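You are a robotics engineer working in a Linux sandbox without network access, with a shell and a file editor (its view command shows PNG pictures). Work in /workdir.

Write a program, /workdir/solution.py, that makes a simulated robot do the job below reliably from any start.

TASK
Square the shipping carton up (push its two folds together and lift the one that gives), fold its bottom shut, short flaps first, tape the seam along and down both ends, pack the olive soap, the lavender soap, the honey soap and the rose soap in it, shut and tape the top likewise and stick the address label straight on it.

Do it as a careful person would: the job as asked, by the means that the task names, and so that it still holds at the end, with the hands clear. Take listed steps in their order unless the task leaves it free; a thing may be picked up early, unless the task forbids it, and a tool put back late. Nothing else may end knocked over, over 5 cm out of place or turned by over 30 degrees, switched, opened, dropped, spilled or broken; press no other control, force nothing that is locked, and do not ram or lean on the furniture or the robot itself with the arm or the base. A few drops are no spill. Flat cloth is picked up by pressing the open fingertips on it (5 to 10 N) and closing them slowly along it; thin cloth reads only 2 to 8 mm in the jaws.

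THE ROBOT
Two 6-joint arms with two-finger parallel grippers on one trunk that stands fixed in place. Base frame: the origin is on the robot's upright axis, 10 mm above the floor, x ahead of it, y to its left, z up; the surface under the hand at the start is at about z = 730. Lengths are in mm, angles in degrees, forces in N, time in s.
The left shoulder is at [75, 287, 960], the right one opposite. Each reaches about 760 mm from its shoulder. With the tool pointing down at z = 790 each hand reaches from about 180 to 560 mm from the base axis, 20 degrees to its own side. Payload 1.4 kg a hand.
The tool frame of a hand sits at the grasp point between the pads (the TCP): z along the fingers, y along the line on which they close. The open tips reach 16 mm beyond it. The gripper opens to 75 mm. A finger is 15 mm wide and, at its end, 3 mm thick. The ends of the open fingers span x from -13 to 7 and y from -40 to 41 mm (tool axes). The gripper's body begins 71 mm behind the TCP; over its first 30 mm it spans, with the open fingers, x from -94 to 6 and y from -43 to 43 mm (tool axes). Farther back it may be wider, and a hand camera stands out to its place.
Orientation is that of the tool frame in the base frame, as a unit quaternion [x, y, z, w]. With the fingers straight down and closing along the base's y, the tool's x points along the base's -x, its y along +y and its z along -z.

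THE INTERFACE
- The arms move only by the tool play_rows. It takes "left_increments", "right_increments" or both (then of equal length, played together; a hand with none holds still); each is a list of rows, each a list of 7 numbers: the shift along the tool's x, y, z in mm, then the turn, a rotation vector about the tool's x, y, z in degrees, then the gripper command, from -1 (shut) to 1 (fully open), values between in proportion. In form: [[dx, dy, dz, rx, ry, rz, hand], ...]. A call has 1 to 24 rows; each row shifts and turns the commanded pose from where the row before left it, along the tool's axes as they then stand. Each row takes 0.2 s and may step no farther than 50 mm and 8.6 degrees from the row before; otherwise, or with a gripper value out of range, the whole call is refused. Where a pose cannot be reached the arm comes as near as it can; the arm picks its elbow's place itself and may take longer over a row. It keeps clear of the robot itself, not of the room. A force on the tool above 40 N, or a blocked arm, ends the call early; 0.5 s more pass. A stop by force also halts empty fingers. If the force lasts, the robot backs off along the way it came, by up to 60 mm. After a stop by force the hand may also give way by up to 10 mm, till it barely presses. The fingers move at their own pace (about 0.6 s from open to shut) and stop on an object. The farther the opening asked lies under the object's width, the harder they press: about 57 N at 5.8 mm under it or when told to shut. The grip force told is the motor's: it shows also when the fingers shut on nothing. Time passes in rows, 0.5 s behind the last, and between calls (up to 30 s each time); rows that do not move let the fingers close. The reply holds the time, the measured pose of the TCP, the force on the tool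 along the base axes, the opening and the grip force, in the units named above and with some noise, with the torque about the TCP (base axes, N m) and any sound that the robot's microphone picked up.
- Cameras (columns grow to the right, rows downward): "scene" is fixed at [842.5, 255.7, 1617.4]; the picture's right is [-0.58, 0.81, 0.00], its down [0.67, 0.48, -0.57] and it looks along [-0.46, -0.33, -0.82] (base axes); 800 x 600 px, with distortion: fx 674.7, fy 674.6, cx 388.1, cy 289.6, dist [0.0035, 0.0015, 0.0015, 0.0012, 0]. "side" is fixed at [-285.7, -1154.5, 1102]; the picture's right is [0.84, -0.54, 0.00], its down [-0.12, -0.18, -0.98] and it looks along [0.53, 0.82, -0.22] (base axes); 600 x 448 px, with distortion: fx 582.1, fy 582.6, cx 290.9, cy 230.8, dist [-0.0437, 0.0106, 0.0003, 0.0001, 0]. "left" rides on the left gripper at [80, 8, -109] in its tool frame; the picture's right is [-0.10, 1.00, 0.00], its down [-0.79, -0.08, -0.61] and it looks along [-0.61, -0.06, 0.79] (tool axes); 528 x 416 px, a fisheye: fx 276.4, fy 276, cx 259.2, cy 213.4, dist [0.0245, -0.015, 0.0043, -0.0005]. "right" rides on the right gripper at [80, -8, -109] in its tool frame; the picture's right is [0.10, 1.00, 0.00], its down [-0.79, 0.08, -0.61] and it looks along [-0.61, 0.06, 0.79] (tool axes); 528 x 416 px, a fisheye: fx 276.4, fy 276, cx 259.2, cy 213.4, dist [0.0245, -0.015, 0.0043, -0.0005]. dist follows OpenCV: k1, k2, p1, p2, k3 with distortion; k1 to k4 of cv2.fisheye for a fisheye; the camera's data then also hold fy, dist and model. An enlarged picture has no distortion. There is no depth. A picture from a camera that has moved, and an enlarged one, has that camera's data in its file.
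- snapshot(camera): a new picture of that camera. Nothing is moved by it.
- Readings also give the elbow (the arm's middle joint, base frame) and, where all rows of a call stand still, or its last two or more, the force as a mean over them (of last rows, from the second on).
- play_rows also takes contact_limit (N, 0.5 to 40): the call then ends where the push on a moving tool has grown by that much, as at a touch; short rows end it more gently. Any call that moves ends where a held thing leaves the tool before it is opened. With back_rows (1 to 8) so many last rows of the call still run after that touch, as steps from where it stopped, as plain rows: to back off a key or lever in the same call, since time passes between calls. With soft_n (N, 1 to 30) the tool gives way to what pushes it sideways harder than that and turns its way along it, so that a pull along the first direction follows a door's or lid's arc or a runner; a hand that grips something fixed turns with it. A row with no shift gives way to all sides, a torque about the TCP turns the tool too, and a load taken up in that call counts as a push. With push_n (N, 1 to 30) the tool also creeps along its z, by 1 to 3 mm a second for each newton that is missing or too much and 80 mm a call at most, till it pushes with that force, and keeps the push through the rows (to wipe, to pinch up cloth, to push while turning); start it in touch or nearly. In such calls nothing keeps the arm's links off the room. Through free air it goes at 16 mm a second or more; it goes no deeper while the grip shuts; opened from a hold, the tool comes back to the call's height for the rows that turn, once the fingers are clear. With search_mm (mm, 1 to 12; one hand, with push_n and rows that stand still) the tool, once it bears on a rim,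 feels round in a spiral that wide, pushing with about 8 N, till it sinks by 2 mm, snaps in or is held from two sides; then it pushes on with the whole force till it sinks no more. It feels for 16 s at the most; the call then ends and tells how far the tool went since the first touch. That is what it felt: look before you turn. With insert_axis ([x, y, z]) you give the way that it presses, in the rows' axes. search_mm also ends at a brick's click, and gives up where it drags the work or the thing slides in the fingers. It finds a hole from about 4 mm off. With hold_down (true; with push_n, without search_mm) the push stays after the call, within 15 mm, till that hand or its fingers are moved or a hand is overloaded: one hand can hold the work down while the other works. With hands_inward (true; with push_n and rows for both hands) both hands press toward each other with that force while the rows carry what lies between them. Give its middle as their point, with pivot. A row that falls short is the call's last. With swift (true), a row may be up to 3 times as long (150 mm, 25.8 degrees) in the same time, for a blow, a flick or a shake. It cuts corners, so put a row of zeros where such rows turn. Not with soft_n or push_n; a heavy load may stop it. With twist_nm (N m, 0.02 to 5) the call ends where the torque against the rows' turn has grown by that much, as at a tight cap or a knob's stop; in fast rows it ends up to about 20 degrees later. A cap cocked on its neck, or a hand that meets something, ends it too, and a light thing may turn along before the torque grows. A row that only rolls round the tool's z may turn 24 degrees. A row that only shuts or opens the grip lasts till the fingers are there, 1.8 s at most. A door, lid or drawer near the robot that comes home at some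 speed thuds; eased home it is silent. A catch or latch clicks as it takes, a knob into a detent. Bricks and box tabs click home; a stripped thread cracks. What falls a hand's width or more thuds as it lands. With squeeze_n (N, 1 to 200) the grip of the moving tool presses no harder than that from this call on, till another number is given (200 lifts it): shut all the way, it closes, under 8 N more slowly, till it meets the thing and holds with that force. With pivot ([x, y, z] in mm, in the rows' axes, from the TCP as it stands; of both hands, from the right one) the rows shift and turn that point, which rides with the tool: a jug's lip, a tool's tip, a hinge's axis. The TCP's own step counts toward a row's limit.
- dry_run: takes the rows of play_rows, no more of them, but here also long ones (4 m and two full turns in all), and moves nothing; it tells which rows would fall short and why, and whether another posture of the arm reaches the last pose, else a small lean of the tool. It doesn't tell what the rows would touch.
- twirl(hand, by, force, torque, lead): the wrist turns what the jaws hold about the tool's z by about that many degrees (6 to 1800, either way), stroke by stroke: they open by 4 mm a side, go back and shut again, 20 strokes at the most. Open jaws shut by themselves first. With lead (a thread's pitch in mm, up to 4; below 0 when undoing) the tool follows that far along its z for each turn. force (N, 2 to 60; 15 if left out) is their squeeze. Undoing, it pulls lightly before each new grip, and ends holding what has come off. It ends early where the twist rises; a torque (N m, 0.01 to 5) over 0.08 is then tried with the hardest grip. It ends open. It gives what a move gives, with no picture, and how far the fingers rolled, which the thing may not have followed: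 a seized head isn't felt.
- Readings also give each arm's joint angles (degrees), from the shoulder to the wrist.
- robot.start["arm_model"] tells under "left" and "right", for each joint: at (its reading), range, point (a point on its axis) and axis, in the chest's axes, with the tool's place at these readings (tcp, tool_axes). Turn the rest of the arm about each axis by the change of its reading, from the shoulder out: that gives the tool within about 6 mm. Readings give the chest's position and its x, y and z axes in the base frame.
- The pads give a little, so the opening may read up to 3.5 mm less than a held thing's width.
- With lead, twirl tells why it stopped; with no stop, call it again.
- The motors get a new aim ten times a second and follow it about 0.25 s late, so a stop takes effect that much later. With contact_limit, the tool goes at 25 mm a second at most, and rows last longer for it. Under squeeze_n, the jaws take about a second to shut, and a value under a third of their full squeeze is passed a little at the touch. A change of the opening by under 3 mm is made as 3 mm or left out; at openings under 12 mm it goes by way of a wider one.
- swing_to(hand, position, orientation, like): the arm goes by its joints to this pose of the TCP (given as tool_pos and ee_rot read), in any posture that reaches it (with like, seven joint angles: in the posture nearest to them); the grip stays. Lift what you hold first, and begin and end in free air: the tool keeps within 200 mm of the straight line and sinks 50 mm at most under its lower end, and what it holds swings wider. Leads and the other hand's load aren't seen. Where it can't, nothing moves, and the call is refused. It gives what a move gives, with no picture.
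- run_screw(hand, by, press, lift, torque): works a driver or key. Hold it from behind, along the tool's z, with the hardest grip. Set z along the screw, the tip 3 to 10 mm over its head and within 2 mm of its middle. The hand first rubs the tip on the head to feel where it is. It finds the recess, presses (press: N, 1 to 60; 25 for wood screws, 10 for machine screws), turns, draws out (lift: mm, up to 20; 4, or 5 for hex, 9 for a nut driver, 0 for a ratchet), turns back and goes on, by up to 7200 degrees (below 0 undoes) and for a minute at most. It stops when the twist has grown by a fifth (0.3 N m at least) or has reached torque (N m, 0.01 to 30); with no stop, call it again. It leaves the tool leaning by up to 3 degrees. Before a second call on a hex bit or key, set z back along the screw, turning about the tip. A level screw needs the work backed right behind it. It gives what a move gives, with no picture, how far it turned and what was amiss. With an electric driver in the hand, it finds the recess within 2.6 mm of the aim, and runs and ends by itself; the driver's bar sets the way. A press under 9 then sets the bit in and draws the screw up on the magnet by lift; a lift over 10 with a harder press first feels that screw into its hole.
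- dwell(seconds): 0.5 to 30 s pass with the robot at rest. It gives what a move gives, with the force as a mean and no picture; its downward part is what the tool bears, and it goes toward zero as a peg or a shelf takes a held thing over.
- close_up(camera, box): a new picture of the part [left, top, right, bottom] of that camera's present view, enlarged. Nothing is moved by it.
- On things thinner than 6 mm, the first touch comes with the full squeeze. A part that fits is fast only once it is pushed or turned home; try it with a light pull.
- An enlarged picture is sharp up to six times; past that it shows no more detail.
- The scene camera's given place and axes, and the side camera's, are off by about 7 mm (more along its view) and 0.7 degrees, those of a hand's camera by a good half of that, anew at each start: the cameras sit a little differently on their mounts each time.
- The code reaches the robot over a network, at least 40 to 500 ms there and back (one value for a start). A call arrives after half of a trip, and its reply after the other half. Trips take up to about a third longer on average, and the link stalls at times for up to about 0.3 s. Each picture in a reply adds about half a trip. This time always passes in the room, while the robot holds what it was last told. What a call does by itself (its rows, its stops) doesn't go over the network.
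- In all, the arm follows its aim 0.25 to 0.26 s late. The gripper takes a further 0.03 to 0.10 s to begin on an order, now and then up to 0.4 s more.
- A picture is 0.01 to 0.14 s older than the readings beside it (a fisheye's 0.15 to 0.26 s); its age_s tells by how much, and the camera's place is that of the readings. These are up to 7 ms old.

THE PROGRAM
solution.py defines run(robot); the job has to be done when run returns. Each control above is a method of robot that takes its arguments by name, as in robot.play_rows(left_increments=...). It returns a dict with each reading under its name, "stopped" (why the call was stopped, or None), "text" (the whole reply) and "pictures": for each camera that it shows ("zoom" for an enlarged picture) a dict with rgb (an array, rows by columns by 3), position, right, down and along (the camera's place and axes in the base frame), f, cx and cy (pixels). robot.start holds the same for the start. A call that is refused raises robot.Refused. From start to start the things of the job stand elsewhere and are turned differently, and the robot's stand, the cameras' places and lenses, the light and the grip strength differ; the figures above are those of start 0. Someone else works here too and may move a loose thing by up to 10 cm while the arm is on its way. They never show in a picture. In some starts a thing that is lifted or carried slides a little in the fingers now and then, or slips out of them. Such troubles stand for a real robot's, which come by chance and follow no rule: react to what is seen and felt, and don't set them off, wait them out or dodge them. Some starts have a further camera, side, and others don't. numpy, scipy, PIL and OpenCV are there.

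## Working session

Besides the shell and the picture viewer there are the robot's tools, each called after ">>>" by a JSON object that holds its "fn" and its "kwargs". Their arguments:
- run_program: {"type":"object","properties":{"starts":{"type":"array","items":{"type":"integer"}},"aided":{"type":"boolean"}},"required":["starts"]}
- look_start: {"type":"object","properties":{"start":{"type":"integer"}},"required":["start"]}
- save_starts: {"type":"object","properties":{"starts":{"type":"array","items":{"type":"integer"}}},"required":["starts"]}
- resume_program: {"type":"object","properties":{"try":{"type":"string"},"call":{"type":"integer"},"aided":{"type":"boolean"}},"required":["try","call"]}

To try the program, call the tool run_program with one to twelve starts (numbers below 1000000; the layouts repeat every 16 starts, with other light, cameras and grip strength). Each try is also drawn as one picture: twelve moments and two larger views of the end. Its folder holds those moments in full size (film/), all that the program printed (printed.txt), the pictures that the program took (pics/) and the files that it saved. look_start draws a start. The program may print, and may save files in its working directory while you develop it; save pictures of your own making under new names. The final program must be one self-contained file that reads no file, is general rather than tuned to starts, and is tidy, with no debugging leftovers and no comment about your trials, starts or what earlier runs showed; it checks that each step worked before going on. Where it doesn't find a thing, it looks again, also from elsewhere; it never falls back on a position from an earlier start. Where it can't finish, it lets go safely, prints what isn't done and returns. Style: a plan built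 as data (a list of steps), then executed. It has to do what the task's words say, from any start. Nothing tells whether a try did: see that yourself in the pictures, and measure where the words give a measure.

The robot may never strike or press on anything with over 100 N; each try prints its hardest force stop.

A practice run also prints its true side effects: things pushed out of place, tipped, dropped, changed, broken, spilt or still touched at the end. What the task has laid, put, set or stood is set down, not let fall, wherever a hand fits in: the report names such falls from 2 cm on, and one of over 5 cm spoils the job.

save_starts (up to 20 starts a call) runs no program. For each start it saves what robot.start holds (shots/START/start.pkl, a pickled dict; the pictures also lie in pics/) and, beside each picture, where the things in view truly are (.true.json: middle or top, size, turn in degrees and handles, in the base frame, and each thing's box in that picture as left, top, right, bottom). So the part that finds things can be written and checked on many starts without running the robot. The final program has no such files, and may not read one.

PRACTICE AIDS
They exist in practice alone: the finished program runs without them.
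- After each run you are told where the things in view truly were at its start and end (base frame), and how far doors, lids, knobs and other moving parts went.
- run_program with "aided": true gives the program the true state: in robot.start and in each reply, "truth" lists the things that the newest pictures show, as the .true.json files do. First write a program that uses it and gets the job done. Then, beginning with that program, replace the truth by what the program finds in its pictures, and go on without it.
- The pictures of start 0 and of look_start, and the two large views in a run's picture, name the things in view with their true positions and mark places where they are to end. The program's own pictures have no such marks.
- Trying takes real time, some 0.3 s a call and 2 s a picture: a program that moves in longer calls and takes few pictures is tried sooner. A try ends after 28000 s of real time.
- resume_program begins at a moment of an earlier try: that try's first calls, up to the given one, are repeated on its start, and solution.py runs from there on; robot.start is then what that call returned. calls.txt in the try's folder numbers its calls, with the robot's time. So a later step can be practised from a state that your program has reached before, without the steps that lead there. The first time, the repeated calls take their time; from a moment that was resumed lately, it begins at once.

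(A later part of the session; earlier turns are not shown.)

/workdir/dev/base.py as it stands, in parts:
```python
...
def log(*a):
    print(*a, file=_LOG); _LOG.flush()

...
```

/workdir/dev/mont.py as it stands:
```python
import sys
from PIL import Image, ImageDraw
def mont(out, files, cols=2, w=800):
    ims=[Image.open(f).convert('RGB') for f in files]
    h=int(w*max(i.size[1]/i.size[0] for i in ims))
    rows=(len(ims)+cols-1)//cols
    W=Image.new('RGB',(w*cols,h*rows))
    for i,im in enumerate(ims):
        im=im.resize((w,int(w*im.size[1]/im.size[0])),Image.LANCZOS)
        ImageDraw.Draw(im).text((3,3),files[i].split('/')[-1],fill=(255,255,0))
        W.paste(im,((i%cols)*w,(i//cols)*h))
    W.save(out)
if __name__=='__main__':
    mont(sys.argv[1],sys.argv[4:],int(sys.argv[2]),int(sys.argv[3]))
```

>>> {"fn": "run_program", "kwargs": {"starts": [49,50,51,53,54,61,62,63], "aided": true}}

```text
start 49: the program ran to its end; ended at 481 s after 256 calls; force stops 3, the hardest at 47 N; side effects: none; picture: runs/065_start49/film.png
truly, at the start (base frame, mm): shipping carton middle [369.0, -261.0, 737.0], turned -77.0 degrees; olive soap middle [380.0, -52.0, 752.0], turned -85.0 degrees; shipping carton inside top [331.0, -270.0, 814.0], turned -77.0 degrees; lavender soap middle [382.0, 39.0, 752.0], turned -7.0 degrees; honey soap middle [490.0, -16.0, 752.0], turned -8.0 degrees; rose soap middle [453.0, 138.0, 752.0], turned -119.0 degrees; address label middle [627.0, -72.0, 810.0], turned -121.0 degrees; shipping carton left wall middle [361.0, -227.0, 743.0], turned to 2.0 degrees (shut 90.0, open 0.0); shipping carton left bottom flap middle [283.0, -245.0, 743.0], turned to 0.0 degrees (shut 90.0, open 0.0); shipping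 carton front bottom flap middle [288.0, -280.0, 737.0], turned to 0.0 degrees (shut 90.0, open 0.0); shipping carton left top flap middle [439.0, -208.0, 743.0], turned to 0.0 degrees (shut 90.0, open 0.0); shipping carton front top flap middle [451.0, -242.0, 737.0], turned to 0.0 degrees (shut 90.0, open 0.0); shipping carton back wall middle [404.0, -407.0, 746.0], turned to 178.0 degrees (shut 90.0, open 0.0); shipping carton back bottom flap middle [322.0, -426.0, 746.0], turned to 0.0 degrees (shut 90.0, open 0.0); shipping carton back top flap middle [485.0, -387.0, 746.0], turned to 0.0 degrees (shut 90.0, open 0.0); shipping carton right wall middle [412.0, -441.0, 739.0], turned to 2.0 degrees (shut 90.0, open 0.0)
truly, at the end (base frame, mm): shipping carton middle [459.0, -282.0, 857.0], turned -55.0 degrees; olive soap middle [380.0, 241.0, 752.0], turned 69.0 degrees; shipping carton inside top [522.0, -239.0, 896.0], turned -55.0 degrees; lavender soap middle [542.0, 223.0, 752.0], turned 50.0 degrees; honey soap middle [562.0, 121.0, 752.0], turned 50.0 degrees; rose soap middle [644.0, 185.0, 752.0], turned 130.0 degrees; address label middle [627.0, -72.0, 810.0], turned -121.0 degrees; shipping carton front bottom flap middle [460.0, -281.0, 940.0], turned to 2.9 degrees (shut 90.0, open 0.0); shipping carton left bottom flap middle [461.0, -151.0, 937.0], turned to 1.3 degrees (shut 90.0, open 0.0); shipping carton left wall middle [461.0, -150.0, 857.0], turned to 87.0 degrees (shut 90.0, open 0.0); shipping carton right bottom flap middle [568.0, -303.0, 910.0], turned to 72.3 degrees (shut 90.0, open 0.0); shipping carton front top flap middle [459.0, -282.0, 773.0], turned to 0.8 degrees (shut 90.0, open 0.0); shipping carton back bottom flap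 middle [590.0, -201.0, 940.0], turned to -1.4 degrees (shut 90.0, open 0.0); shipping carton left top flap middle [461.0, -151.0, 777.0], turned to 1.2 degrees (shut 90.0, open 0.0); shipping carton right wall middle [588.0, -334.0, 857.0], turned to 87.0 degrees (shut 90.0, open 0.0); shipping carton back wall middle [589.0, -202.0, 857.0], turned to 93.0 degrees (shut 90.0, open 0.0)
truly, parts that move: shipping carton left wall turns from 90 (shut) to 0 (open) degrees: 2 at the start, 2 to 134.8 on the way, 87 at the end; shipping carton left bottom flap turns from 90 (shut) to 0 (open) degrees: 0 at the start, -0.9 to 1.8 on the way, 1.3 at the end; shipping carton front bottom flap turns from 90 (shut) to 0 (open) degrees: 0 at the start, 0 to 16.1 on the way, 2.9 at the end; shipping carton left top flap turns from 90 (shut) to 0 (open) degrees: 0 at the start, 0 to 2.4 on the way, 1.2 at the end; shipping carton front top flap turns from 90 (shut) to 0 (open) degrees: 0 at the start, -0.9 to 1.4 on the way, 0.8 at the end; shipping carton back wall turns from 90 (shut) to 0 (open) degrees: 178 at the start, 45.2 to 178 on the way, 93 at the end; shipping carton back bottom flap turns from 90 (shut) to 0 (open) degrees: 0 at the start, -3.6 to 0 on the way, -1.4 at the end; shipping carton back top flap turns from 90 (shut) to 0 (open) degrees: 0 at the start, 0 to 2.9 on the way, 0.2 at the end
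Could not fold the second short bottom flap: stopped in row 24 (right hand): the force on the tool passed its limit at 41 N (the readings are from after the stop); the commanded pose is now the measured one
Could not fold the second short bottom flap: stopped in row 22 (right hand): the force on the tool passed its limit at 47 N (the readings are from after the stop); the commanded pose is now the measured one
Could not fold the second short bottom flap: stopped in row 23 (right hand): the force on the tool passed its limit at 41 N (the readings are from after the stop); the commanded pose is now the measured one

start 50: the program ran to its end; ended at 1310 s after 741 calls; force stops 0; side effects: none; picture: runs/065_start50/film.png
truly, at the start (base frame, mm): olive soap middle [378.0, 62.0, 761.0], turned 11.0 degrees; shipping carton inside top [456.0, -119.0, 823.0], turned -82.0 degrees; lavender soap middle [336.0, 229.0, 761.0], turned -124.0 degrees; honey soap middle [502.0, 80.0, 761.0], turned 4.0 degrees; rose soap middle [489.0, 169.0, 761.0], turned 10.0 degrees; address label middle [604.0, 130.0, 819.0], turned -82.0 degrees; shipping carton left bottom flap middle [411.0, -90.0, 753.0], turned to 0.0 degrees (shut 90.0, open 0.0); shipping carton front bottom flap middle [412.0, -125.0, 746.0], turned to 0.0 degrees (shut 90.0, open 0.0); shipping carton left wall middle [490.0, -78.0, 753.0], turned to 2.0 degrees (shut 90.0, open 0.0); shipping carton back bottom flap middle [434.0, -274.0, 755.0], turned to 0.0 degrees (shut 90.0, open 0.0); shipping carton right bottom flap middle [443.0, -308.0, 749.0], turned to -0.0 degrees (shut 90.0, open 0.0); label feeder middle [641.0, 136.0, 782.0], turned -82.0 degrees; shipping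 carton left top flap middle [569.0, -67.0, 753.0], turned to 0.0 degrees (shut 90.0, open 0.0); shipping carton back wall middle [517.0, -261.0, 755.0], turned to 178.0 degrees (shut 90.0, open 0.0); shipping carton front top flap middle [578.0, -101.0, 746.0], turned to 0.0 degrees (shut 90.0, open 0.0); shipping carton right wall middle [522.0, -296.0, 749.0], turned to 2.0 degrees (shut 90.0, open 0.0)
truly, at the end (base frame, mm): shipping carton middle [531.0, -106.0, 792.0], turned -50.0 degrees; olive soap middle [516.0, -189.0, 768.0], turned 129.0 degrees; shipping carton inside top [471.0, -155.0, 752.0], turned -50.0 degrees; lavender soap middle [457.0, -106.0, 768.0], turned -51.0 degrees; honey soap middle [513.0, -187.0, 801.0], turned -52.0 degrees; rose soap middle [457.0, -107.0, 801.0], turned 128.0 degrees; address label middle [424.0, -160.0, 840.0], turned -140.0 degrees; shipping carton back top flap middle [443.0, -181.0, 837.0], turned to 90.2 degrees (shut 90.0, open 0.0); shipping carton back wall middle [414.0, -206.0, 792.0], turned to 91.0 degrees (shut 90.0, open 0.0); shipping carton right top flap middle [519.0, -213.0, 834.0], turned to 89.9 degrees (shut 90.0, open 0.0); shipping carton left top flap middle [426.0, -99.0, 834.0], turned to 89.9 degrees (shut 90.0, open 0.0); shipping carton front top flap middle [501.0, -130.0, 837.0], turned to 90.3 degrees (shut 90.0, open 0.0); shipping carton back bottom flap middle [443.0, -181.0, 746.0], turned to 90.0 degrees (shut 90.0, open 0.0); shipping carton right wall middle [543.0, -242.0, 792.0], turned to 89.0 degrees (shut 90.0, open 0.0); shipping carton left wall middle [401.0, -70.0, 792.0], turned to 89.0 degrees (shut 90.0, open 0.0); shipping carton right bottom flap middle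 [519.0, -213.0, 750.0], turned to 89.7 degrees (shut 90.0, open 0.0)
truly, parts that move: shipping carton left bottom flap turns from 90 (shut) to 0 (open) degrees: 0 at the start, 0 to 123.6 on the way, 89.7 at the end; shipping carton front bottom flap turns from 90 (shut) to 0 (open) degrees: 0 at the start, -1.8 to 90.3 on the way, 90 at the end; shipping carton left wall turns from 90 (shut) to 0 (open) degrees: 2 at the start, 2 to 135 on the way, 89 at the end; shipping carton back bottom flap turns from 90 (shut) to 0 (open) degrees: 0 at the start, -3.6 to 90.3 on the way, 90 at the end; shipping carton right bottom flap turns from 90 (shut) to 0 (open) degrees: -0 at the start, -0 to 129.7 on the way, 89.7 at the end; shipping carton left top flap turns from 90 (shut) to 0 (open) degrees: 0 at the start, 0 to 101 on the way, 89.9 at the end; shipping carton back wall turns from 90 (shut) to 0 (open) degrees: 178 at the start, 45 to 178 on the way, 91 at the end; shipping carton front top flap turns from 90 (shut) to 0 (open) degrees: 0 at the start, -1 to 90.3 on the way, 90.3 at the end
Could not tape the bottom: an arm cannot follow its way

start 51: the program ran to its end; ended at 640 s after 357 calls; force stops 0; side effects: none; picture: runs/065_start51/film.png
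truly, at the start (base frame, mm): olive soap middle [543.0, 121.0, 763.0], turned 179.0 degrees; shipping carton inside top [476.0, -257.0, 825.0], turned -105.0 degrees; lavender soap middle [307.0, -134.0, 763.0], turned -113.0 degrees; honey soap middle [420.0, -49.0, 763.0], turned 175.0 degrees; rose soap middle [399.0, 103.0, 763.0], turned 24.0 degrees; address label middle [560.0, -14.0, 821.0], turned -110.0 degrees; shipping carton left bottom flap middle [446.0, -213.0, 755.0], turned to 0.0 degrees (shut 90.0, open 0.0); shipping carton front bottom flap middle [434.0, -245.0, 748.0], turned to 0.0 degrees (shut 90.0, open 0.0); shipping carton left wall middle [524.0, -233.0, 755.0], turned to 2.0 degrees (shut 90.0, open 0.0); shipping carton back bottom flap middle [395.0, -390.0, 757.0], turned to 0.0 degrees (shut 90.0, open 0.0); shipping carton right bottom flap middle [389.0, -425.0, 751.0], turned to -0.0 degrees (shut 90.0, open 0.0); shipping carton back wall middle [476.0, -412.0, 757.0], turned to 178.0 degrees (shut 90.0, open 0.0); shipping carton left top flap middle [601.0, -254.0, 755.0], turned to 0.0 degrees (shut 90.0, open 0.0); shipping carton front top flap middle [595.0, -289.0, 748.0], turned to 0.0 degrees (shut 90.0, open 0.0); shipping carton right wall middle [466.0, -446.0, 751.0], turned to 2.0 degrees (shut 90.0, open 0.0); label feeder middle [595.0, -27.0, 784.0], turned -110.0 degrees
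truly, at the end (base frame, mm): shipping carton middle [512.0, -95.0, 866.0], turned -81.0 degrees; olive soap middle [543.0, 121.0, 763.0], turned 179.0 degrees; shipping carton inside top [467.0, -102.0, 792.0], turned -81.0 degrees; lavender soap middle [323.0, 192.0, 763.0], turned -90.0 degrees; honey soap middle [462.0, 224.0, 763.0], turned -130.0 degrees; rose soap middle [399.0, 103.0, 763.0], turned 24.0 degrees; address label middle [560.0, -14.0, 819.0], turned -110.0 degrees; shipping carton right top flap middle [425.0, -226.0, 895.0], turned to -0.0 degrees (shut 90.0, open 0.0); shipping carton back top flap middle [340.0, -130.0, 858.0], turned to 0.5 degrees (shut 90.0, open 0.0); shipping carton right wall middle [466.0, -219.0, 826.0], turned to 87.4 degrees (shut 90.0, open 0.0); shipping carton front top flap middle [469.0, -102.0, 938.0], turned to -1.4 degrees (shut 90.0, open 0.0); shipping carton back wall middle [383.0, -123.0, 786.0], turned to 92.6 degrees (shut 90.0, open 0.0); shipping carton right bottom flap middle [480.0, -178.0, 790.0], turned to 89.9 degrees (shut 90.0, open 0.0); shipping carton left top flap middle [388.0, -6.0, 894.0], turned to 1.3 degrees (shut 90.0, open 0.0); shipping carton back bottom flap middle [439.0, -114.0, 767.0], turned to 90.2 degrees (shut 90.0, open 0.0); shipping carton front bottom flap middle [503.0, -96.0, 808.0], turned to 90.2 degrees (shut 90.0, open 0.0)
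truly, parts that move: shipping carton left bottom flap turns from 90 (shut) to 0 (open) degrees: 0 at the start, 0 to 122.8 on the way, 89.9 at the end; shipping carton front bottom flap turns from 90 (shut) to 0 (open) degrees: 0 at the start, -2 to 90.3 on the way, 90.2 at the end; shipping carton left wall turns from 90 (shut) to 0 (open) degrees: 2 at the start, 2 to 135 on the way, 87.4 at the end; shipping carton back bottom flap turns from 90 (shut) to 0 (open) degrees: 0 at the start, -5.5 to 90.3 on the way, 90.2 at the end; shipping carton right bottom flap turns from 90 (shut) to 0 (open) degrees: -0 at the start, -0 to 128.8 on the way, 89.9 at the end; shipping carton back wall turns from 90 (shut) to 0 (open) degrees: 178 at the start, 45 to 178 on the way, 92.6 at the end; shipping carton left top flap turns from 90 (shut) to 0 (open) degrees: 0 at the start, 0 to 3.2 on the way, 1.3 at the end; shipping carton front top flap turns from 90 (shut) to 0 (open) degrees: 0 at the start, -11.1 to 1.5 on the way, -1.4 at the end
Could not stand the carton on its bottom: the carton has not come upright
Could not stand the carton on its bottom: the carton has not come upright
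Could not stand the carton on its bottom: the carton has not come upright

start 53: the program ran to its end; ended at 244 s after 156 calls; force stops 0; side effects: none; picture: runs/065_start53/film.png
truly, at the start (base frame, mm): shipping carton middle [401.0, -272.0, 742.0], turned -91.0 degrees; olive soap middle [611.0, -16.0, 757.0], turned 19.0 degrees; shipping carton inside top [361.0, -271.0, 819.0], turned -91.0 degrees; lavender soap middle [478.0, 59.0, 757.0], turned -28.0 degrees; honey soap middle [386.0, 126.0, 757.0], turned -104.0 degrees; rose soap middle [430.0, -64.0, 757.0], turned -99.0 degrees; address label middle [609.0, -186.0, 815.0], turned -88.0 degrees; shipping carton left bottom flap middle [322.0, -235.0, 749.0], turned to 0.0 degrees (shut 90.0, open 0.0); shipping carton front bottom flap middle [317.0, -270.0, 742.0], turned to 0.0 degrees (shut 90.0, open 0.0); shipping carton left wall middle [402.0, -237.0, 749.0], turned to 2.0 degrees (shut 90.0, open 0.0); shipping carton left top flap middle [482.0, -239.0, 749.0], turned to 0.0 degrees (shut 90.0, open 0.0); shipping carton front top flap middle [485.0, -274.0, 742.0], turned to 0.0 degrees (shut 90.0, open 0.0); shipping carton back bottom flap middle [314.0, -420.0, 751.0], turned to 0.0 degrees (shut 90.0, open 0.0); shipping carton back wall middle [397.0, -422.0, 751.0], turned to 178.0 degrees (shut 90.0, open 0.0); shipping carton right bottom flap middle [317.0, -455.0, 745.0], turned to -0.0 degrees (shut 90.0, open 0.0); shipping carton right wall middle [397.0, -457.0, 745.0], turned to 2.0 degrees (shut 90.0, open 0.0)
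truly, at the end (base frame, mm): olive soap middle [516.0, 195.0, 757.0], turned 70.0 degrees; shipping carton inside top [361.0, -271.0, 819.0], turned -91.0 degrees; lavender soap middle [436.0, 234.0, 757.0], turned 69.0 degrees; honey soap middle [417.0, 89.0, 767.0], turned -110.0 degrees; rose soap middle [430.0, -64.0, 757.0], turned -99.0 degrees; address label middle [609.0, -186.0, 815.0], turned -88.0 degrees; shipping carton left bottom flap middle [322.0, -235.0, 749.0], turned to 0.0 degrees (shut 90.0, open 0.0); shipping carton front bottom flap middle [317.0, -270.0, 742.0], turned to 0.0 degrees (shut 90.0, open 0.0); shipping carton left wall middle [402.0, -237.0, 749.0], turned to 2.0 degrees (shut 90.0, open 0.0); shipping carton back bottom flap middle [314.0, -420.0, 751.0], turned to 0.0 degrees (shut 90.0, open 0.0); shipping carton back wall middle [397.0, -422.0, 751.0], turned to 178.0 degrees (shut 90.0, open 0.0); shipping carton right bottom flap middle [317.0, -455.0, 745.0], turned to -0.0 degrees (shut 90.0, open 0.0); shipping carton left top flap middle [482.0, -239.0, 749.0], turned to 0.0 degrees (shut 90.0, open 0.0); shipping carton right wall middle [397.0, -457.0, 745.0], turned to 2.0 degrees (shut 90.0, open 0.0); shipping carton front top flap middle [485.0, -274.0, 742.0], turned to 0.0 degrees (shut 90.0, open 0.0); shipping carton back top flap middle [481.0, -424.0, 751.0], turned to 0.0 degrees (shut 90.0, open 0.0)
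truly, parts that move: shipping carton left bottom flap turns from 90 (shut) to 0 (open) degrees: 0 at the start, 0 to 0 on the way, 0 at the end; shipping carton front bottom flap turns from 90 (shut) to 0 (open) degrees: 0 at the start, 0 to 0 on the way, 0 at the end; shipping carton left wall turns from 90 (shut) to 0 (open) degrees: 2 at the start, 2 to 2 on the way, 2 at the end; shipping carton left top flap turns from 90 (shut) to 0 (open) degrees: 0 at the start, 0 to 0 on the way, 0 at the end; shipping carton front top flap turns from 90 (shut) to 0 (open) degrees: 0 at the start, 0 to 0 on the way, 0 at the end; shipping carton back bottom flap turns from 90 (shut) to 0 (open) degrees: 0 at the start, 0 to 0 on the way, 0 at the end; shipping carton back wall turns from 90 (shut) to 0 (open) degrees: 178 at the start, 178 to 178 on the way, 178 at the end; shipping carton right bottom flap turns from 90 (shut) to 0 (open) degrees: -0 at the start, -0 to -0 on the way, -0 at the end
Could not move the soaps out of the way: stopped in row 3 (left hand): the held thing left the tool; the commanded pose is now the measured one
Could not move the soaps out of the way: the honey soap is not in the fingers
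Could not move the soaps out of the way: the honey is no longer under the hand

start 54: the program ran to its end; ended at 227 s after 138 calls; force stops 0; side effects: none; picture: runs/065_start54/film.png
truly, at the start (base frame, mm): shipping carton middle [485.0, -192.0, 737.0], turned -54.0 degrees; olive soap middle [400.0, 18.0, 751.0], turned 35.0 degrees; shipping carton inside top [453.0, -216.0, 813.0], turned -54.0 degrees; lavender soap middle [531.0, 22.0, 751.0], turned -22.0 degrees; honey soap middle [545.0, 196.0, 751.0], turned -164.0 degrees; rose soap middle [573.0, 100.0, 751.0], turned -12.0 degrees; address label middle [650.0, -15.0, 810.0], turned -88.0 degrees; shipping carton left bottom flap middle [400.0, -211.0, 743.0], turned to 0.0 degrees (shut 90.0, open 0.0); shipping carton front bottom flap middle [418.0, -242.0, 737.0], turned to 0.0 degrees (shut 90.0, open 0.0); shipping carton left wall middle [464.0, -164.0, 743.0], turned to 2.0 degrees (shut 90.0, open 0.0); shipping carton left top flap middle [529.0, -117.0, 743.0], turned to 0.0 degrees (shut 90.0, open 0.0); shipping carton front top flap middle [553.0, -143.0, 737.0], turned to 0.0 degrees (shut 90.0, open 0.0); shipping carton back bottom flap middle [506.0, -363.0, 746.0], turned to 0.0 degrees (shut 90.0, open 0.0); shipping carton back wall middle [574.0, -313.0, 746.0], turned to 178.0 degrees (shut 90.0, open 0.0); shipping carton right bottom flap middle [530.0, -389.0, 739.0], turned to -0.0 degrees (shut 90.0, open 0.0); shipping carton right wall middle [595.0, -342.0, 739.0], turned to 2.0 degrees (shut 90.0, open 0.0)
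truly, at the end (base frame, mm): shipping carton middle [485.0, -192.0, 737.0], turned -54.0 degrees; olive soap middle [462.0, 317.0, 751.0], turned 129.0 degrees; shipping carton inside top [453.0, -216.0, 813.0], turned -54.0 degrees; lavender soap middle [594.0, 319.0, 751.0], turned 69.0 degrees; honey soap middle [618.0, 193.0, 751.0], turned -131.0 degrees; rose soap middle [573.0, 100.0, 751.0], turned -12.0 degrees; address label middle [650.0, -15.0, 810.0], turned -88.0 degrees; shipping carton left bottom flap middle [400.0, -211.0, 743.0], turned to 0.0 degrees (shut 90.0, open 0.0); shipping carton front bottom flap middle [418.0, -242.0, 737.0], turned to 0.0 degrees (shut 90.0, open 0.0); shipping carton back bottom flap middle [506.0, -363.0, 746.0], turned to 0.0 degrees (shut 90.0, open 0.0); shipping carton left wall middle [464.0, -164.0, 743.0], turned to 2.0 degrees (shut 90.0, open 0.0); shipping carton right bottom flap middle [530.0, -389.0, 739.0], turned to -0.0 degrees (shut 90.0, open 0.0); shipping carton back wall middle [574.0, -313.0, 746.0], turned to 178.0 degrees (shut 90.0, open 0.0); shipping carton left top flap middle [529.0, -117.0, 743.0], turned to 0.0 degrees (shut 90.0, open 0.0); shipping carton right wall middle [595.0, -342.0, 739.0], turned to 2.0 degrees (shut 90.0, open 0.0); shipping carton front top flap middle [553.0, -143.0, 737.0], turned to 0.0 degrees (shut 90.0, open 0.0)
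truly, parts that move: shipping carton left bottom flap turns from 90 (shut) to 0 (open) degrees: 0 at the start, 0 to 0 on the way, 0 at the end; shipping carton front bottom flap turns from 90 (shut) to 0 (open) degrees: 0 at the start, 0 to 0 on the way, 0 at the end; shipping carton left wall turns from 90 (shut) to 0 (open) degrees: 2 at the start, 2 to 2 on the way, 2 at the end; shipping carton left top flap turns from 90 (shut) to 0 (open) degrees: 0 at the start, 0 to 0 on the way, 0 at the end; shipping carton front top flap turns from 90 (shut) to 0 (open) degrees: 0 at the start, 0 to 0 on the way, 0 at the end; shipping carton back bottom flap turns from 90 (shut) to 0 (open) degrees: 0 at the start, 0 to 0 on the way, 0 at the end; shipping carton back wall turns from 90 (shut) to 0 (open) degrees: 178 at the start, 178 to 178 on the way, 178 at the end; shipping carton right bottom flap turns from 90 (shut) to 0 (open) degrees: -0 at the start, -0 to -0 on the way, -0 at the end
Could not move the soaps out of the way: no hand can move the rose soap
Could not move the soaps out of the way: no hand can move the rose soap
Could not move the soaps out of the way: no hand can move the rose soap

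start 61: the program ran to its end; ended at 164 s after 78 calls; force stops 0; side effects: none; picture: runs/065_start61/film.png
truly, at the start (base frame, mm): shipping carton middle [392.0, -241.0, 733.0], turned -9.0 degrees; olive soap middle [334.0, -3.0, 747.0], turned -22.0 degrees; shipping carton inside top [386.0, -280.0, 809.0], turned -9.0 degrees; lavender soap middle [289.0, 152.0, 747.0], turned -20.0 degrees; honey soap middle [448.0, -3.0, 747.0], turned -97.0 degrees; rose soap middle [529.0, 157.0, 747.0], turned 97.0 degrees; address label middle [555.0, -39.0, 806.0], turned -71.0 degrees; shipping carton left top flap middle [370.0, -157.0, 739.0], turned to 0.0 degrees (shut 90.0, open 0.0); shipping carton left wall middle [358.0, -236.0, 739.0], turned to 2.0 degrees (shut 90.0, open 0.0); shipping carton front top flap middle [406.0, -159.0, 733.0], turned to 0.0 degrees (shut 90.0, open 0.0); shipping carton left bottom flap middle [345.0, -315.0, 739.0], turned to 0.0 degrees (shut 90.0, open 0.0); shipping carton front bottom flap middle [379.0, -324.0, 733.0], turned to 0.0 degrees (shut 90.0, open 0.0); label feeder middle [591.0, -27.0, 768.0], turned -71.0 degrees; shipping carton back top flap middle [554.0, -182.0, 742.0], turned to 0.0 degrees (shut 90.0, open 0.0); shipping carton back wall middle [540.0, -265.0, 742.0], turned to 178.0 degrees (shut 90.0, open 0.0); shipping carton back bottom flap middle [527.0, -348.0, 742.0], turned to 0.0 degrees (shut 90.0, open 0.0)
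truly, at the end (base frame, mm): shipping carton middle [392.0, -241.0, 733.0], turned -9.0 degrees; olive soap middle [334.0, -3.0, 747.0], turned -22.0 degrees; shipping carton inside top [386.0, -280.0, 809.0], turned -9.0 degrees; lavender soap middle [289.0, 152.0, 747.0], turned -20.0 degrees; honey soap middle [448.0, -3.0, 747.0], turned -97.0 degrees; rose soap middle [529.0, 157.0, 747.0], turned 97.0 degrees; address label middle [555.0, -39.0, 806.0], turned -71.0 degrees; shipping carton left bottom flap middle [345.0, -315.0, 739.0], turned to 0.0 degrees (shut 90.0, open 0.0); shipping carton left wall middle [358.0, -236.0, 739.0], turned to 2.0 degrees (shut 90.0, open 0.0); shipping carton front bottom flap middle [379.0, -324.0, 733.0], turned to 0.0 degrees (shut 90.0, open 0.0); shipping carton left top flap middle [370.0, -157.0, 739.0], turned to 0.0 degrees (shut 90.0, open 0.0); shipping carton front top flap middle [406.0, -159.0, 733.0], turned to 0.0 degrees (shut 90.0, open 0.0); shipping carton back bottom flap middle [527.0, -348.0, 742.0], turned to 0.0 degrees (shut 90.0, open 0.0); shipping carton back wall middle [540.0, -265.0, 742.0], turned to 178.0 degrees (shut 90.0, open 0.0); shipping carton right bottom flap middle [562.0, -350.0, 735.0], turned to -0.0 degrees (shut 90.0, open 0.0); shipping carton back top flap middle [554.0, -182.0, 742.0], turned to 0.0 degrees (shut 90.0, open 0.0)
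truly, parts that move: shipping carton left top flap turns from 90 (shut) to 0 (open) degrees: 0 at the start, 0 to 0 on the way, 0 at the end; shipping carton left wall turns from 90 (shut) to 0 (open) degrees: 2 at the start, 2 to 2 on the way, 2 at the end; shipping carton front top flap turns from 90 (shut) to 0 (open) degrees: 0 at the start, 0 to 0 on the way, 0 at the end; shipping carton left bottom flap turns from 90 (shut) to 0 (open) degrees: 0 at the start, 0 to 0 on the way, 0 at the end; shipping carton front bottom flap turns from 90 (shut) to 0 (open) degrees: 0 at the start, 0 to 0 on the way, 0 at the end; shipping carton back top flap turns from 90 (shut) to 0 (open) degrees: 0 at the start, 0 to 0 on the way, 0 at the end; shipping carton back wall turns from 90 (shut) to 0 (open) degrees: 178 at the start, 178 to 178 on the way, 178 at the end; shipping carton back bottom flap turns from 90 (shut) to 0 (open) degrees: 0 at the start, 0 to 0 on the way, 0 at the end
Could not choose where to work: there is no room to square the carton
Could not choose where to work: there is no room to square the carton
Could not choose where to work: there is no room to square the carton

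start 62: the program ran to its end; ended at 1233 s after 731 calls; force stops 0; side effects: none; picture: runs/065_start62/film.png
truly, at the start (base frame, mm): shipping carton middle [333.0, -128.0, 732.0], turned -117.0 degrees; olive soap middle [377.0, 51.0, 747.0], turned 154.0 degrees; shipping carton inside top [298.0, -110.0, 809.0], turned -117.0 degrees; lavender soap middle [514.0, 183.0, 747.0], turned -27.0 degrees; honey soap middle [517.0, -15.0, 747.0], turned -17.0 degrees; rose soap middle [580.0, 67.0, 747.0], turned -135.0 degrees; address label middle [680.0, 72.0, 805.0], turned -122.0 degrees; shipping carton left wall middle [349.0, -97.0, 739.0], turned to 2.0 degrees (shut 90.0, open 0.0); shipping carton left bottom flap middle [278.0, -60.0, 739.0], turned to 0.0 degrees (shut 90.0, open 0.0); shipping carton front bottom flap middle [258.0, -89.0, 732.0], turned to 0.0 degrees (shut 90.0, open 0.0); shipping carton left top flap middle [420.0, -133.0, 739.0], turned to 0.0 degrees (shut 90.0, open 0.0); shipping carton front top flap middle [408.0, -166.0, 732.0], turned to 0.0 degrees (shut 90.0, open 0.0); shipping carton back wall middle [265.0, -261.0, 741.0], turned to 178.0 degrees (shut 90.0, open 0.0); shipping carton back bottom flap middle [190.0, -223.0, 741.0], turned to 0.0 degrees (shut 90.0, open 0.0); shipping carton back top flap middle [339.0, -299.0, 741.0], turned to 0.0 degrees (shut 90.0, open 0.0); shipping carton right top flap middle [320.0, -329.0, 735.0], turned to -0.0 degrees (shut 90.0, open 0.0)
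truly, at the end (base frame, mm): shipping carton middle [500.0, -118.0, 778.0], turned -54.0 degrees; olive soap middle [482.0, -202.0, 754.0], turned -54.0 degrees; honey soap middle [488.0, -202.0, 787.0], turned -53.0 degrees; rose soap middle [425.0, -115.0, 787.0], turned -51.0 degrees; address label middle [394.0, -162.0, 825.0], turned -145.0 degrees; shipping carton back top flap middle [410.0, -191.0, 823.0], turned to 90.3 degrees (shut 90.0, open 0.0); shipping carton back wall middle [379.0, -213.0, 778.0], turned to 92.6 degrees (shut 90.0, open 0.0); shipping carton right top flap middle [481.0, -226.0, 819.0], turned to 89.9 degrees (shut 90.0, open 0.0); shipping carton left top flap middle [398.0, -105.0, 819.0], turned to 89.9 degrees (shut 90.0, open 0.0); shipping carton front top flap middle [469.0, -140.0, 823.0], turned to 90.3 degrees (shut 90.0, open 0.0); shipping carton right wall middle [505.0, -256.0, 778.0], turned to 87.4 degrees (shut 90.0, open 0.0); red tape gun middle [311.0, -483.0, 759.0], turned -21.0 degrees; shipping carton back bottom flap middle [410.0, -191.0, 732.0], turned to 90.0 degrees (shut 90.0, open 0.0); shipping carton left wall middle [374.0, -75.0, 778.0], turned to 87.4 degrees (shut 90.0, open 0.0); shipping carton left bottom flap middle [398.0, -105.0, 736.0], turned to 89.7 degrees (shut 90.0, open 0.0); shipping carton front bottom flap middle [469.0, -140.0, 732.0], turned to 90.0 degrees (shut 90.0, open 0.0)
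truly, parts that move: shipping carton left wall turns from 90 (shut) to 0 (open) degrees: 2 at the start, 2 to 135 on the way, 87.4 at the end; shipping carton left bottom flap turns from 90 (shut) to 0 (open) degrees: 0 at the start, 0 to 118 on the way, 89.7 at the end; shipping carton front bottom flap turns from 90 (shut) to 0 (open) degrees: 0 at the start, -1.8 to 90.3 on the way, 90 at the end; shipping carton left top flap turns from 90 (shut) to 0 (open) degrees: 0 at the start, 0 to 101 on the way, 89.9 at the end; shipping carton front top flap turns from 90 (shut) to 0 (open) degrees: 0 at the start, -2.3 to 90.3 on the way, 90.3 at the end; shipping carton back wall turns from 90 (shut) to 0 (open) degrees: 178 at the start, 45 to 178 on the way, 92.6 at the end; shipping carton back bottom flap turns from 90 (shut) to 0 (open) degrees: 0 at the start, -4.7 to 90.3 on the way, 90 at the end; shipping carton back top flap turns from 90 (shut) to 0 (open) degrees: 0 at the start, -2 to 90.3 on the way, 90.3 at the end
Could not move the soaps out of the way: the rose is no longer under the hand
Could not move the soaps out of the way: the rose soap is not in the fingers

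start 63: the program ran to its end; ended at 1439 s after 704 calls; force stops 0; side effects: none; picture: runs/065_start63/film.png
truly, at the start (base frame, mm): shipping carton middle [371.0, -282.0, 735.0], turned -12.0 degrees; olive soap middle [279.0, -11.0, 749.0], turned -34.0 degrees; shipping carton inside top [363.0, -321.0, 811.0], turned -12.0 degrees; lavender soap middle [301.0, 153.0, 749.0], turned 93.0 degrees; honey soap middle [473.0, -40.0, 749.0], turned -30.0 degrees; rose soap middle [486.0, 67.0, 749.0], turned -26.0 degrees; address label middle [592.0, -61.0, 808.0], turned -75.0 degrees; shipping carton left wall middle [337.0, -275.0, 741.0], turned to 2.0 degrees (shut 90.0, open 0.0); shipping carton left top flap middle [354.0, -197.0, 741.0], turned to 0.0 degrees (shut 90.0, open 0.0); shipping carton left bottom flap middle [320.0, -353.0, 741.0], turned to 0.0 degrees (shut 90.0, open 0.0); shipping carton front top flap middle [389.0, -200.0, 735.0], turned to 0.0 degrees (shut 90.0, open 0.0); shipping carton front bottom flap middle [354.0, -364.0, 735.0], turned to 0.0 degrees (shut 90.0, open 0.0); shipping carton back wall middle [518.0, -313.0, 744.0], turned to 178.0 degrees (shut 90.0, open 0.0); shipping carton back top flap middle [535.0, -231.0, 744.0], turned to 0.0 degrees (shut 90.0, open 0.0); shipping carton back bottom flap middle [501.0, -395.0, 744.0], turned to 0.0 degrees (shut 90.0, open 0.0); shipping carton right bottom flap middle [536.0, -399.0, 737.0], turned to -0.0 degrees (shut 90.0, open 0.0)
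truly, at the end (base frame, mm): shipping carton middle [421.0, -389.0, 780.0], turned -103.0 degrees; olive soap middle [345.0, -420.0, 757.0], turned -103.0 degrees; shipping carton inside top [346.0, -372.0, 741.0], turned -103.0 degrees; lavender soap middle [370.0, -320.0, 757.0], turned -102.0 degrees; honey soap middle [338.0, -423.0, 790.0], turned -103.0 degrees; rose soap middle [357.0, -326.0, 790.0], turned 79.0 degrees; address label middle [314.0, -345.0, 828.0], turned 165.0 degrees; shipping carton back top flap middle [308.0, -368.0, 826.0], turned to 90.2 degrees (shut 90.0, open 0.0); shipping carton left top flap middle [363.0, -303.0, 822.0], turned to 89.9 degrees (shut 90.0, open 0.0); shipping carton front top flap middle [384.0, -381.0, 826.0], turned to 90.2 degrees (shut 90.0, open 0.0); shipping carton back wall middle [270.0, -359.0, 780.0], turned to 91.6 degrees (shut 90.0, open 0.0); shipping carton right top flap middle [329.0, -446.0, 822.0], turned to 89.9 degrees (shut 90.0, open 0.0); shipping carton left wall middle [370.0, -265.0, 780.0], turned to 88.4 degrees (shut 90.0, open 0.0); shipping carton left bottom flap middle [363.0, -303.0, 738.0], turned to 89.7 degrees (shut 90.0, open 0.0); shipping carton back bottom flap middle [308.0, -368.0, 735.0], turned to 90.0 degrees (shut 90.0, open 0.0); shipping carton right wall middle [321.0, -483.0, 780.0], turned to 88.4 degrees (shut 90.0, open 0.0)
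truly, parts that move: shipping carton left wall turns from 90 (shut) to 0 (open) degrees: 2 at the start, 2 to 135 on the way, 88.4 at the end; shipping carton left top flap turns from 90 (shut) to 0 (open) degrees: 0 at the start, 0 to 101 on the way, 89.9 at the end; shipping carton left bottom flap turns from 90 (shut) to 0 (open) degrees: 0 at the start, 0 to 121.2 on the way, 89.7 at the end; shipping carton front top flap turns from 90 (shut) to 0 (open) degrees: 0 at the start, -0.7 to 90.3 on the way, 90.2 at the end; shipping carton front bottom flap turns from 90 (shut) to 0 (open) degrees: 0 at the start, -1.8 to 90.3 on the way, 90 at the end; shipping carton back wall turns from 90 (shut) to 0 (open) degrees: 178 at the start, 45 to 178 on the way, 91.6 at the end; shipping carton back top flap turns from 90 (shut) to 0 (open) degrees: 0 at the start, -2 to 90.3 on the way, 90.2 at the end; shipping carton back bottom flap turns from 90 (shut) to 0 (open) degrees: 0 at the start, -3.6 to 90.3 on the way, 90 at the end
Could not pack soap 1 of 4: the olive soap is not in the fingers
```

```bash
cd /workdir && cat > dev/brief.sh <<'EOF'
#!/bin/bash
# usage: brief.sh [n last runs]: troubles and last step of each start
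cd /workdir; for N in $(ls runs | cut -d_ -f1 | sort -nu | tail -${1:-1}); do for D in runs/${N}_*; do echo "== $D"; awk '/^#/{s=$1 $2; l=$0} /TROUBLE|GAVE|Error|thud|SHORT|stopped|blocked/{if($0!~/touch/)print s, substr($0,1,190)} /label slip|stuck/{print} END{print l}' $D/log.txt; done; done
EOF
chmod +x dev/brief.sh; dev/brief.sh
```

```text
== runs/065_start49
#9[216]   [219] stopped in row 24 (right hand): the force on the tool passed its limit at 41 N (the readings are from after the stop)
#9[216] TROUBLE [219] stopped in row 24 (right hand): the force on the tool passed its limit at 41 N (the readings are from after th @fold_short>go>move
#9[216]   [234] stopped in row 22 (right hand): the force on the tool passed its limit at 47 N (the readings are from after the stop)
#9[216] TROUBLE [234] stopped in row 22 (right hand): the force on the tool passed its limit at 47 N (the readings are from after th @fold_short>go>move
#9[216]   [249] stopped in row 23 (right hand): the force on the tool passed its limit at 41 N (the readings are from after the stop)
#9[216] TROUBLE [249] stopped in row 23 (right hand): the force on the tool passed its limit at 41 N (the readings are from after th @fold_short>go>move
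#9[216] GAVE UP
#9 [216] 388s fold the second short bottom flap
== runs/065_start50
#11[242]   [284] right SHORT: row 3 (row 3: other arm; short by 6.0 mm and 0.0 degrees)
#11[242]   [285] right SHORT: row 1 (row 1: other arm; short by 8.0 mm and 0.0 degrees)
#11[242]   [286] right SHORT: row 1 (row 1: other arm; short by 8.0 mm and 0.0 degrees)
#11[242]   [287] right SHORT: row 1 (row 1: other arm; short by 8.0 mm and 0.0 degrees)
#11[242]   [288] right SHORT: row 1 (row 1: other arm; short by 8.0 mm and 0.0 degrees)
#11[242]   [289] right SHORT: row 1 (row 1: other arm; short by 8.0 mm and 0.0 degrees)
#11[242]   [290] right SHORT: row 1 (row 1: other arm; short by 7.0 mm and 0.0 degrees)
#11[242] TROUBLE [290] an arm cannot follow its way @tape>draw>move
#11[242]   [343] right SHORT: row 4 (row 4: other arm; short by 7.0 mm and 0.0 degrees)
  label slip -1,2,0,19 19 0.49 0.0
  stuck -27,-41,0 0.98
  stuck -26,-42,-1 0.97
#27 [741] end
== runs/065_start51
#13[313] TROUBLE [337] the carton has not come upright @right_box
#13[313] TROUBLE [346] the carton has not come upright @right_box
#13[313] TROUBLE [353] the carton has not come upright @right_box
#13[313] GAVE UP
#13 [313] 564s stand the carton on its bottom
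== runs/065_start53
#2[60]   [103] stopped in row 3 (left hand): the held thing left the tool
#2[60] TROUBLE [103] stopped in row 3 (left hand): the held thing left the tool; the commanded pose is now the measured one @make_room>shift_soap>take_soap>move
#2[60] TROUBLE [136] the honey soap is not in the fingers @make_room>shift_soap>take_soap
#2[60] TROUBLE [152] the honey is no longer under the hand @make_room>shift_soap>take_soap>hover
#2[60] GAVE UP
#2 [60] 95s move the soaps out of the way
== runs/065_start54
#2[60] TROUBLE [112] no hand can move the rose soap @make_room>shift_soap
#2[60] TROUBLE [122] no hand can move the rose soap @make_room>shift_soap
#2[60] TROUBLE [133] no hand can move the rose soap @make_room>shift_soap
#2[60] GAVE UP
#2 [60] 106s move the soaps out of the way
== runs/065_start61
#1[59] TROUBLE [59] there is no room to square the carton @choose_sites>squaring_site>first_workable
#1[59] TROUBLE [67] there is no room to square the carton @choose_sites>squaring_site>first_workable
#1[59] TROUBLE [74] there is no room to square the carton @choose_sites>squaring_site>first_workable
#1[59] GAVE UP
#1 [59] 78s choose where to work
== runs/065_start62
#2[60] TROUBLE [99] the rose is no longer under the hand @make_room>shift_soap>take_soap>hover
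#2[60] TROUBLE [115] the rose soap is not in the fingers @make_room>shift_soap>take_soap
  label slip 3,-3,0,22 19 0.67 0.0
  stuck -30,-39,0 0.95
  stuck -32,-39,0 0.95
#27 [731] end
== runs/065_start63
#13[335]   [339] right SHORT: row 18 (row 18: robot's body; short by 15.0 mm and 1.0 degrees)
#15[373] TROUBLE [383] the olive soap is not in the fingers @pack>take_soap
  label slip 1,1,0,32 29 0.56 0.0
  stuck -24,-41,-2 0.95
  stuck -23,-41,-3 0.97
#27 [704] end
```

```bash
cd /workdir && sed -n '/^#1 /,/^#2 /p;/^#7 /,$p' runs/065_start49/log.txt | cut -c1-150 | grep -v "stopped in"; sed -n '/^#1 /,/^#2 /p;/^#12 /,$p' runs/065_start51/log.txt | cut -c1-150; python3 dev/mont.py dev/m.png 4 400 $(ls runs/065_start49/*fail.png | head -1) runs/065_start49/film/*11* $(ls runs/065_start51/0*.png | tail -5 | head -3) $(ls runs/065_start53/*fail.png | head -1) $(ls runs/065_start50/*fail.png | head -1)  $(ls runs/065_start50/*done.png | head -1); ls runs/065_start49/film
```

```text
#1 [59] 91s choose where to work
  site shut 440,-160 -52 d 1
  site turn 440,-165 -86 d 1
  site pack 425,-40 -130 d 3
  site square 425,-160 -88 d 7
#2 [60] 109s move the soaps out of the way
#7 [188] 334s bring the carton before the hands
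[194] towed |l 378,-176,986 e-4,4,1 1d F-3,3,0 M13,-3,-3 w2.7
  [202] carton l 452,-154,-53 d 3,13,-1 a 0,0,-2,12 true 0,-1,-0,3 sh 84/82 q 71/4
#8 [203] 361s fold the first short bottom flap
[209] short |r 487,-208,893 e3,-3,6 2d F0,2,4 M-5,-6,-3 w0.0
  [215] carton r 457,-149,-57 d -2,6,-4 a 72,0,1,0 true 73,-2,-0,3 sh 88/87 q 73/1
#9 [216] 388s fold the second short bottom flap
  [230] carton r 475,-173,-55 d 30,2,1 a 72,0,4,0 true 72,-2,1,3 sh 87/87 q 71/1
  [245] carton r 499,-203,-55 d 38,2,0 a 70,0,2,2 true 72,-2,1,3 sh 86/87 q 72/1
GAVE UP
#1 [59] 85s choose where to work
  site shut 430,-160 -55 d 1
  site turn 395,-190 -78 d 2
  site pack 365,-140 -146 d 2
  site square 395,-260 -104 d 16
#2 [60] 103s move the soaps out of the way
#12 [296] 533s roll the carton onto its side
[302] clasp |l 404,-20,889 e-10,9,-21 6d F-9,14,0 M1,2,7 w0.0 |r 512,-245,887 e14,-16,-13 6d F2,-12,2 M-13,1,-6 w0.0
  [309] carton r 442,-149,-62 d 6,-1,-1 a 90,90,90,90 true ?,90,90,? sh 90/87 q 75/3
  orange -2,-2,-1
  orange 67,66,67
  orange -1,-1,-2
#13 [313] 564s stand the carton on its bottom
[320] pinched |l 425,-133,950 e1,1,4 1d F1,-4,1 M22,7,6 w2.6
  [327] carton r 497,-114,-67 d -5,65,-5 a 0,0,0,0 true -0,-2,1,0 sh 90/87 q 66/0
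  [331] carton l 447,-115,-77 d -19,-46,-10 a -16,22,0,-31 true -0,-1,1,0 sh 90/87 q 67/9
  [334] carton r 447,-111,-77 d -4,1,0 a -7,22,0,-31 true -0,-1,1,0 sh 90/87 q 69/8
  orange 16,27,24
  orange -3,-1,30
  orange -21,-26,-23
TROUBLE [337] the carton has not come upright @right_box
  [346] carton r 426,-111,-79 d -5,-21,-2 a 90,62,90,64 true 90,90,?,? sh 90/87 q 70/6
TROUBLE [346] the carton has not come upright @right_box
  [353] carton r 429,-109,-79 d -1,3,1 a 90,68,90,60 true 90,90,?,? sh 90/87 q 69/6
TROUBLE [353] the carton has not come upright @right_box
GAVE UP
00_0s.png
01_24s.png
02_40s.png
03_63s.png
04_117s.png
05_140s.png
06_175s.png
07_210s.png
08_261s.png
09_330s.png
10_388s.png
11_481s.png
```

View /workdir/dev/m.png

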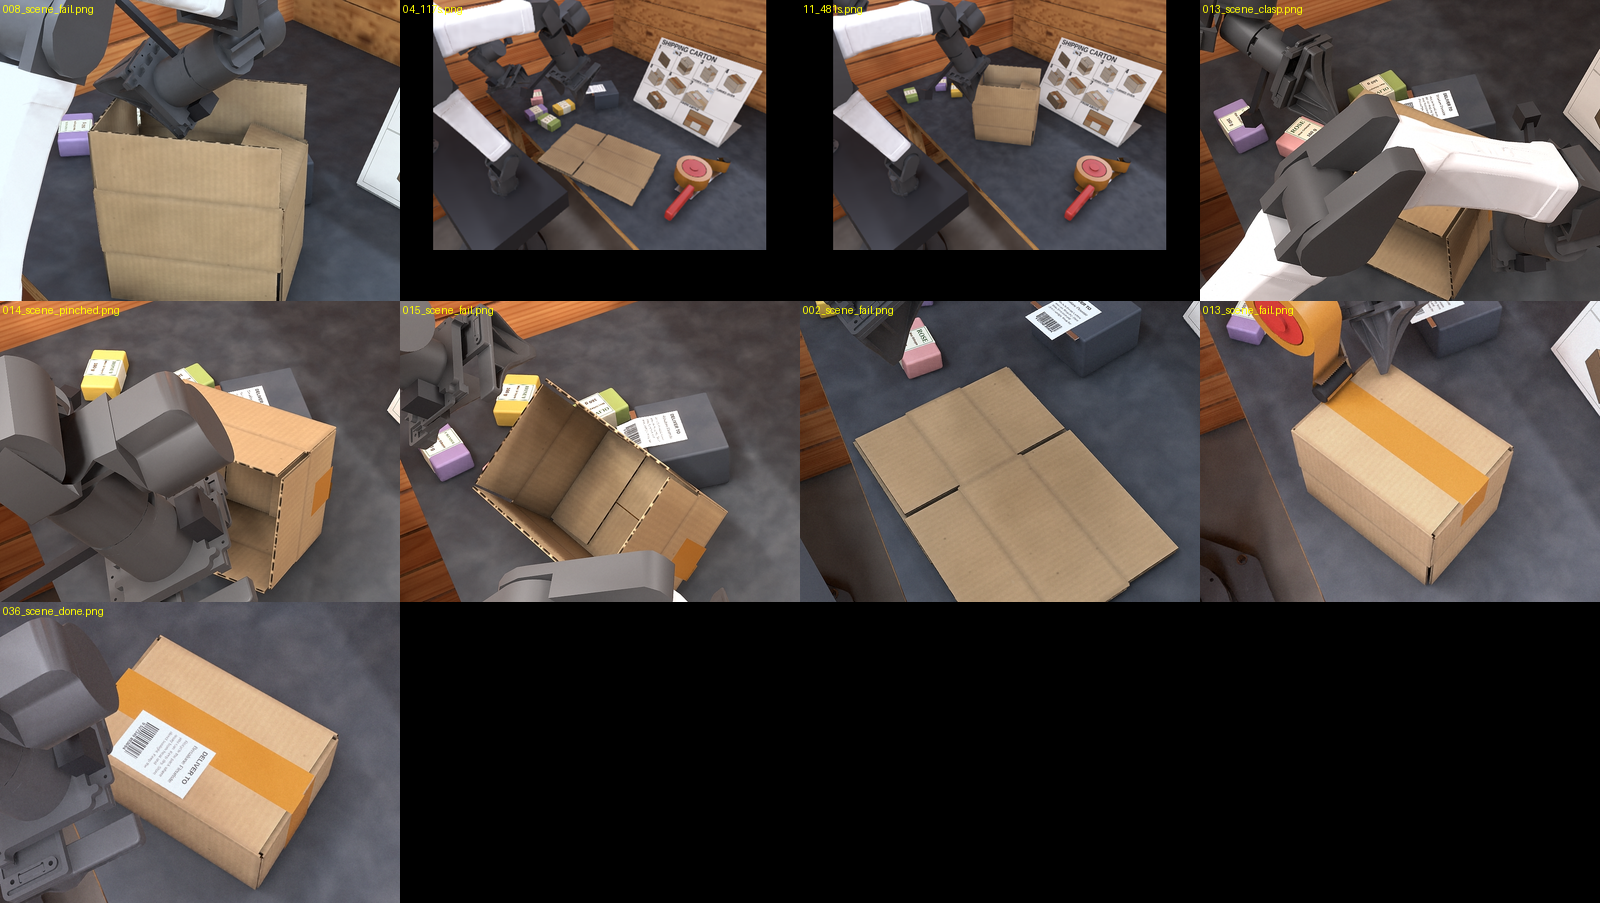

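```bash
cd /workdir && for D in runs/06[025]_*; do echo -n "$D: "; awk '/^#/{s=$1} /carton [lr] /&&(s=="#6"||s=="#7"||s=="#13"||s=="#14"||s=="#19"){for(i=1;i<=NF;i++)if($i=="true")printf "%s %s | ",s,$(i+1)} END{print ""}' $D/log.txt | sed 's/-0/0/g'; done; sed -n '/^#5 /,/^#8 /p' runs/065_start49/log.txt | cut -c1-140
```

```text
runs/060_start11: 
runs/062_start11: #6 0,0,0,0 | #7 0,0,0,0 | #13 0,-1,1,0 | #14 0,-1,1,0 | #19 0,-1,1,1 | #19 0,-1,1,1 | 
runs/062_start13: 
runs/062_start14: 
runs/065_start49: #6 0,-1,0,0 | #7 0,-1,0,3 | 
runs/065_start50: #6 0,1,0,0 | #7 0,1,0,-1 | #13 0,-1,1,0 | #14 0,-1,1,0 | #19 0,-1,1,1 | #19 0,-1,1,1 | 
runs/065_start51: #6 0,0,0,0 | #7 0,0,0,-1 | #13 0,-2,1,0 | #13 0,-1,1,0 | #13 0,-1,1,0 | #13 90,90,?,? | #13 90,90,?,? | 
runs/065_start53: 
runs/065_start54: 
runs/065_start61: 
runs/065_start62: #6 0,1,0,0 | #7 0,1,0,-1 | #13 0,-1,1,1 | #14 0,-1,1,0 | #19 0,-1,1,0 | #19 0,-1,1,0 | 
runs/065_start63: #6 0,0,0,0 | #7 0,0,0,-1 | #13 0,0,1,1 | #14 0,0,1,0 | #19 0,0,1,1 | #19 0,0,1,1 | 
#5 [142] 249s square the carton up
[160] pressed |r 421,-227,917 e-6,-8,4 1d F-3,-4,7 M-29,-2,-5 w74.9
[164] bent |r 423,-133,878 e-2,3,4 1d F0,1,3 M-1,1,2 w74.5
  [171] carton l 426,-154,-91 d -10,4,-2 a 88 true [86.0] q 85/1
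#6 [172] 303s stand the carton bottom up
[179] pinched |r 386,-136,961 e0,-4,0 1d F-1,-1,0 M-8,-7,-4 w2.7
  [187] carton r 362,-156,-91 d 3,6,0 a 0,1,0,18 true 0,-1,-0,0 sh 83/84 q 78/3
#7 [188] 334s bring the carton before the hands
[194] towed |l 378,-176,986 e-4,4,1 1d F-3,3,0 M13,-3,-3 w2.7
  [202] carton l 452,-154,-53 d 3,13,-1 a 0,0,-2,12 true 0,-1,-0,3 sh 84/82 q 71/4
#8 [203] 361s fold the first short bottom flap
```

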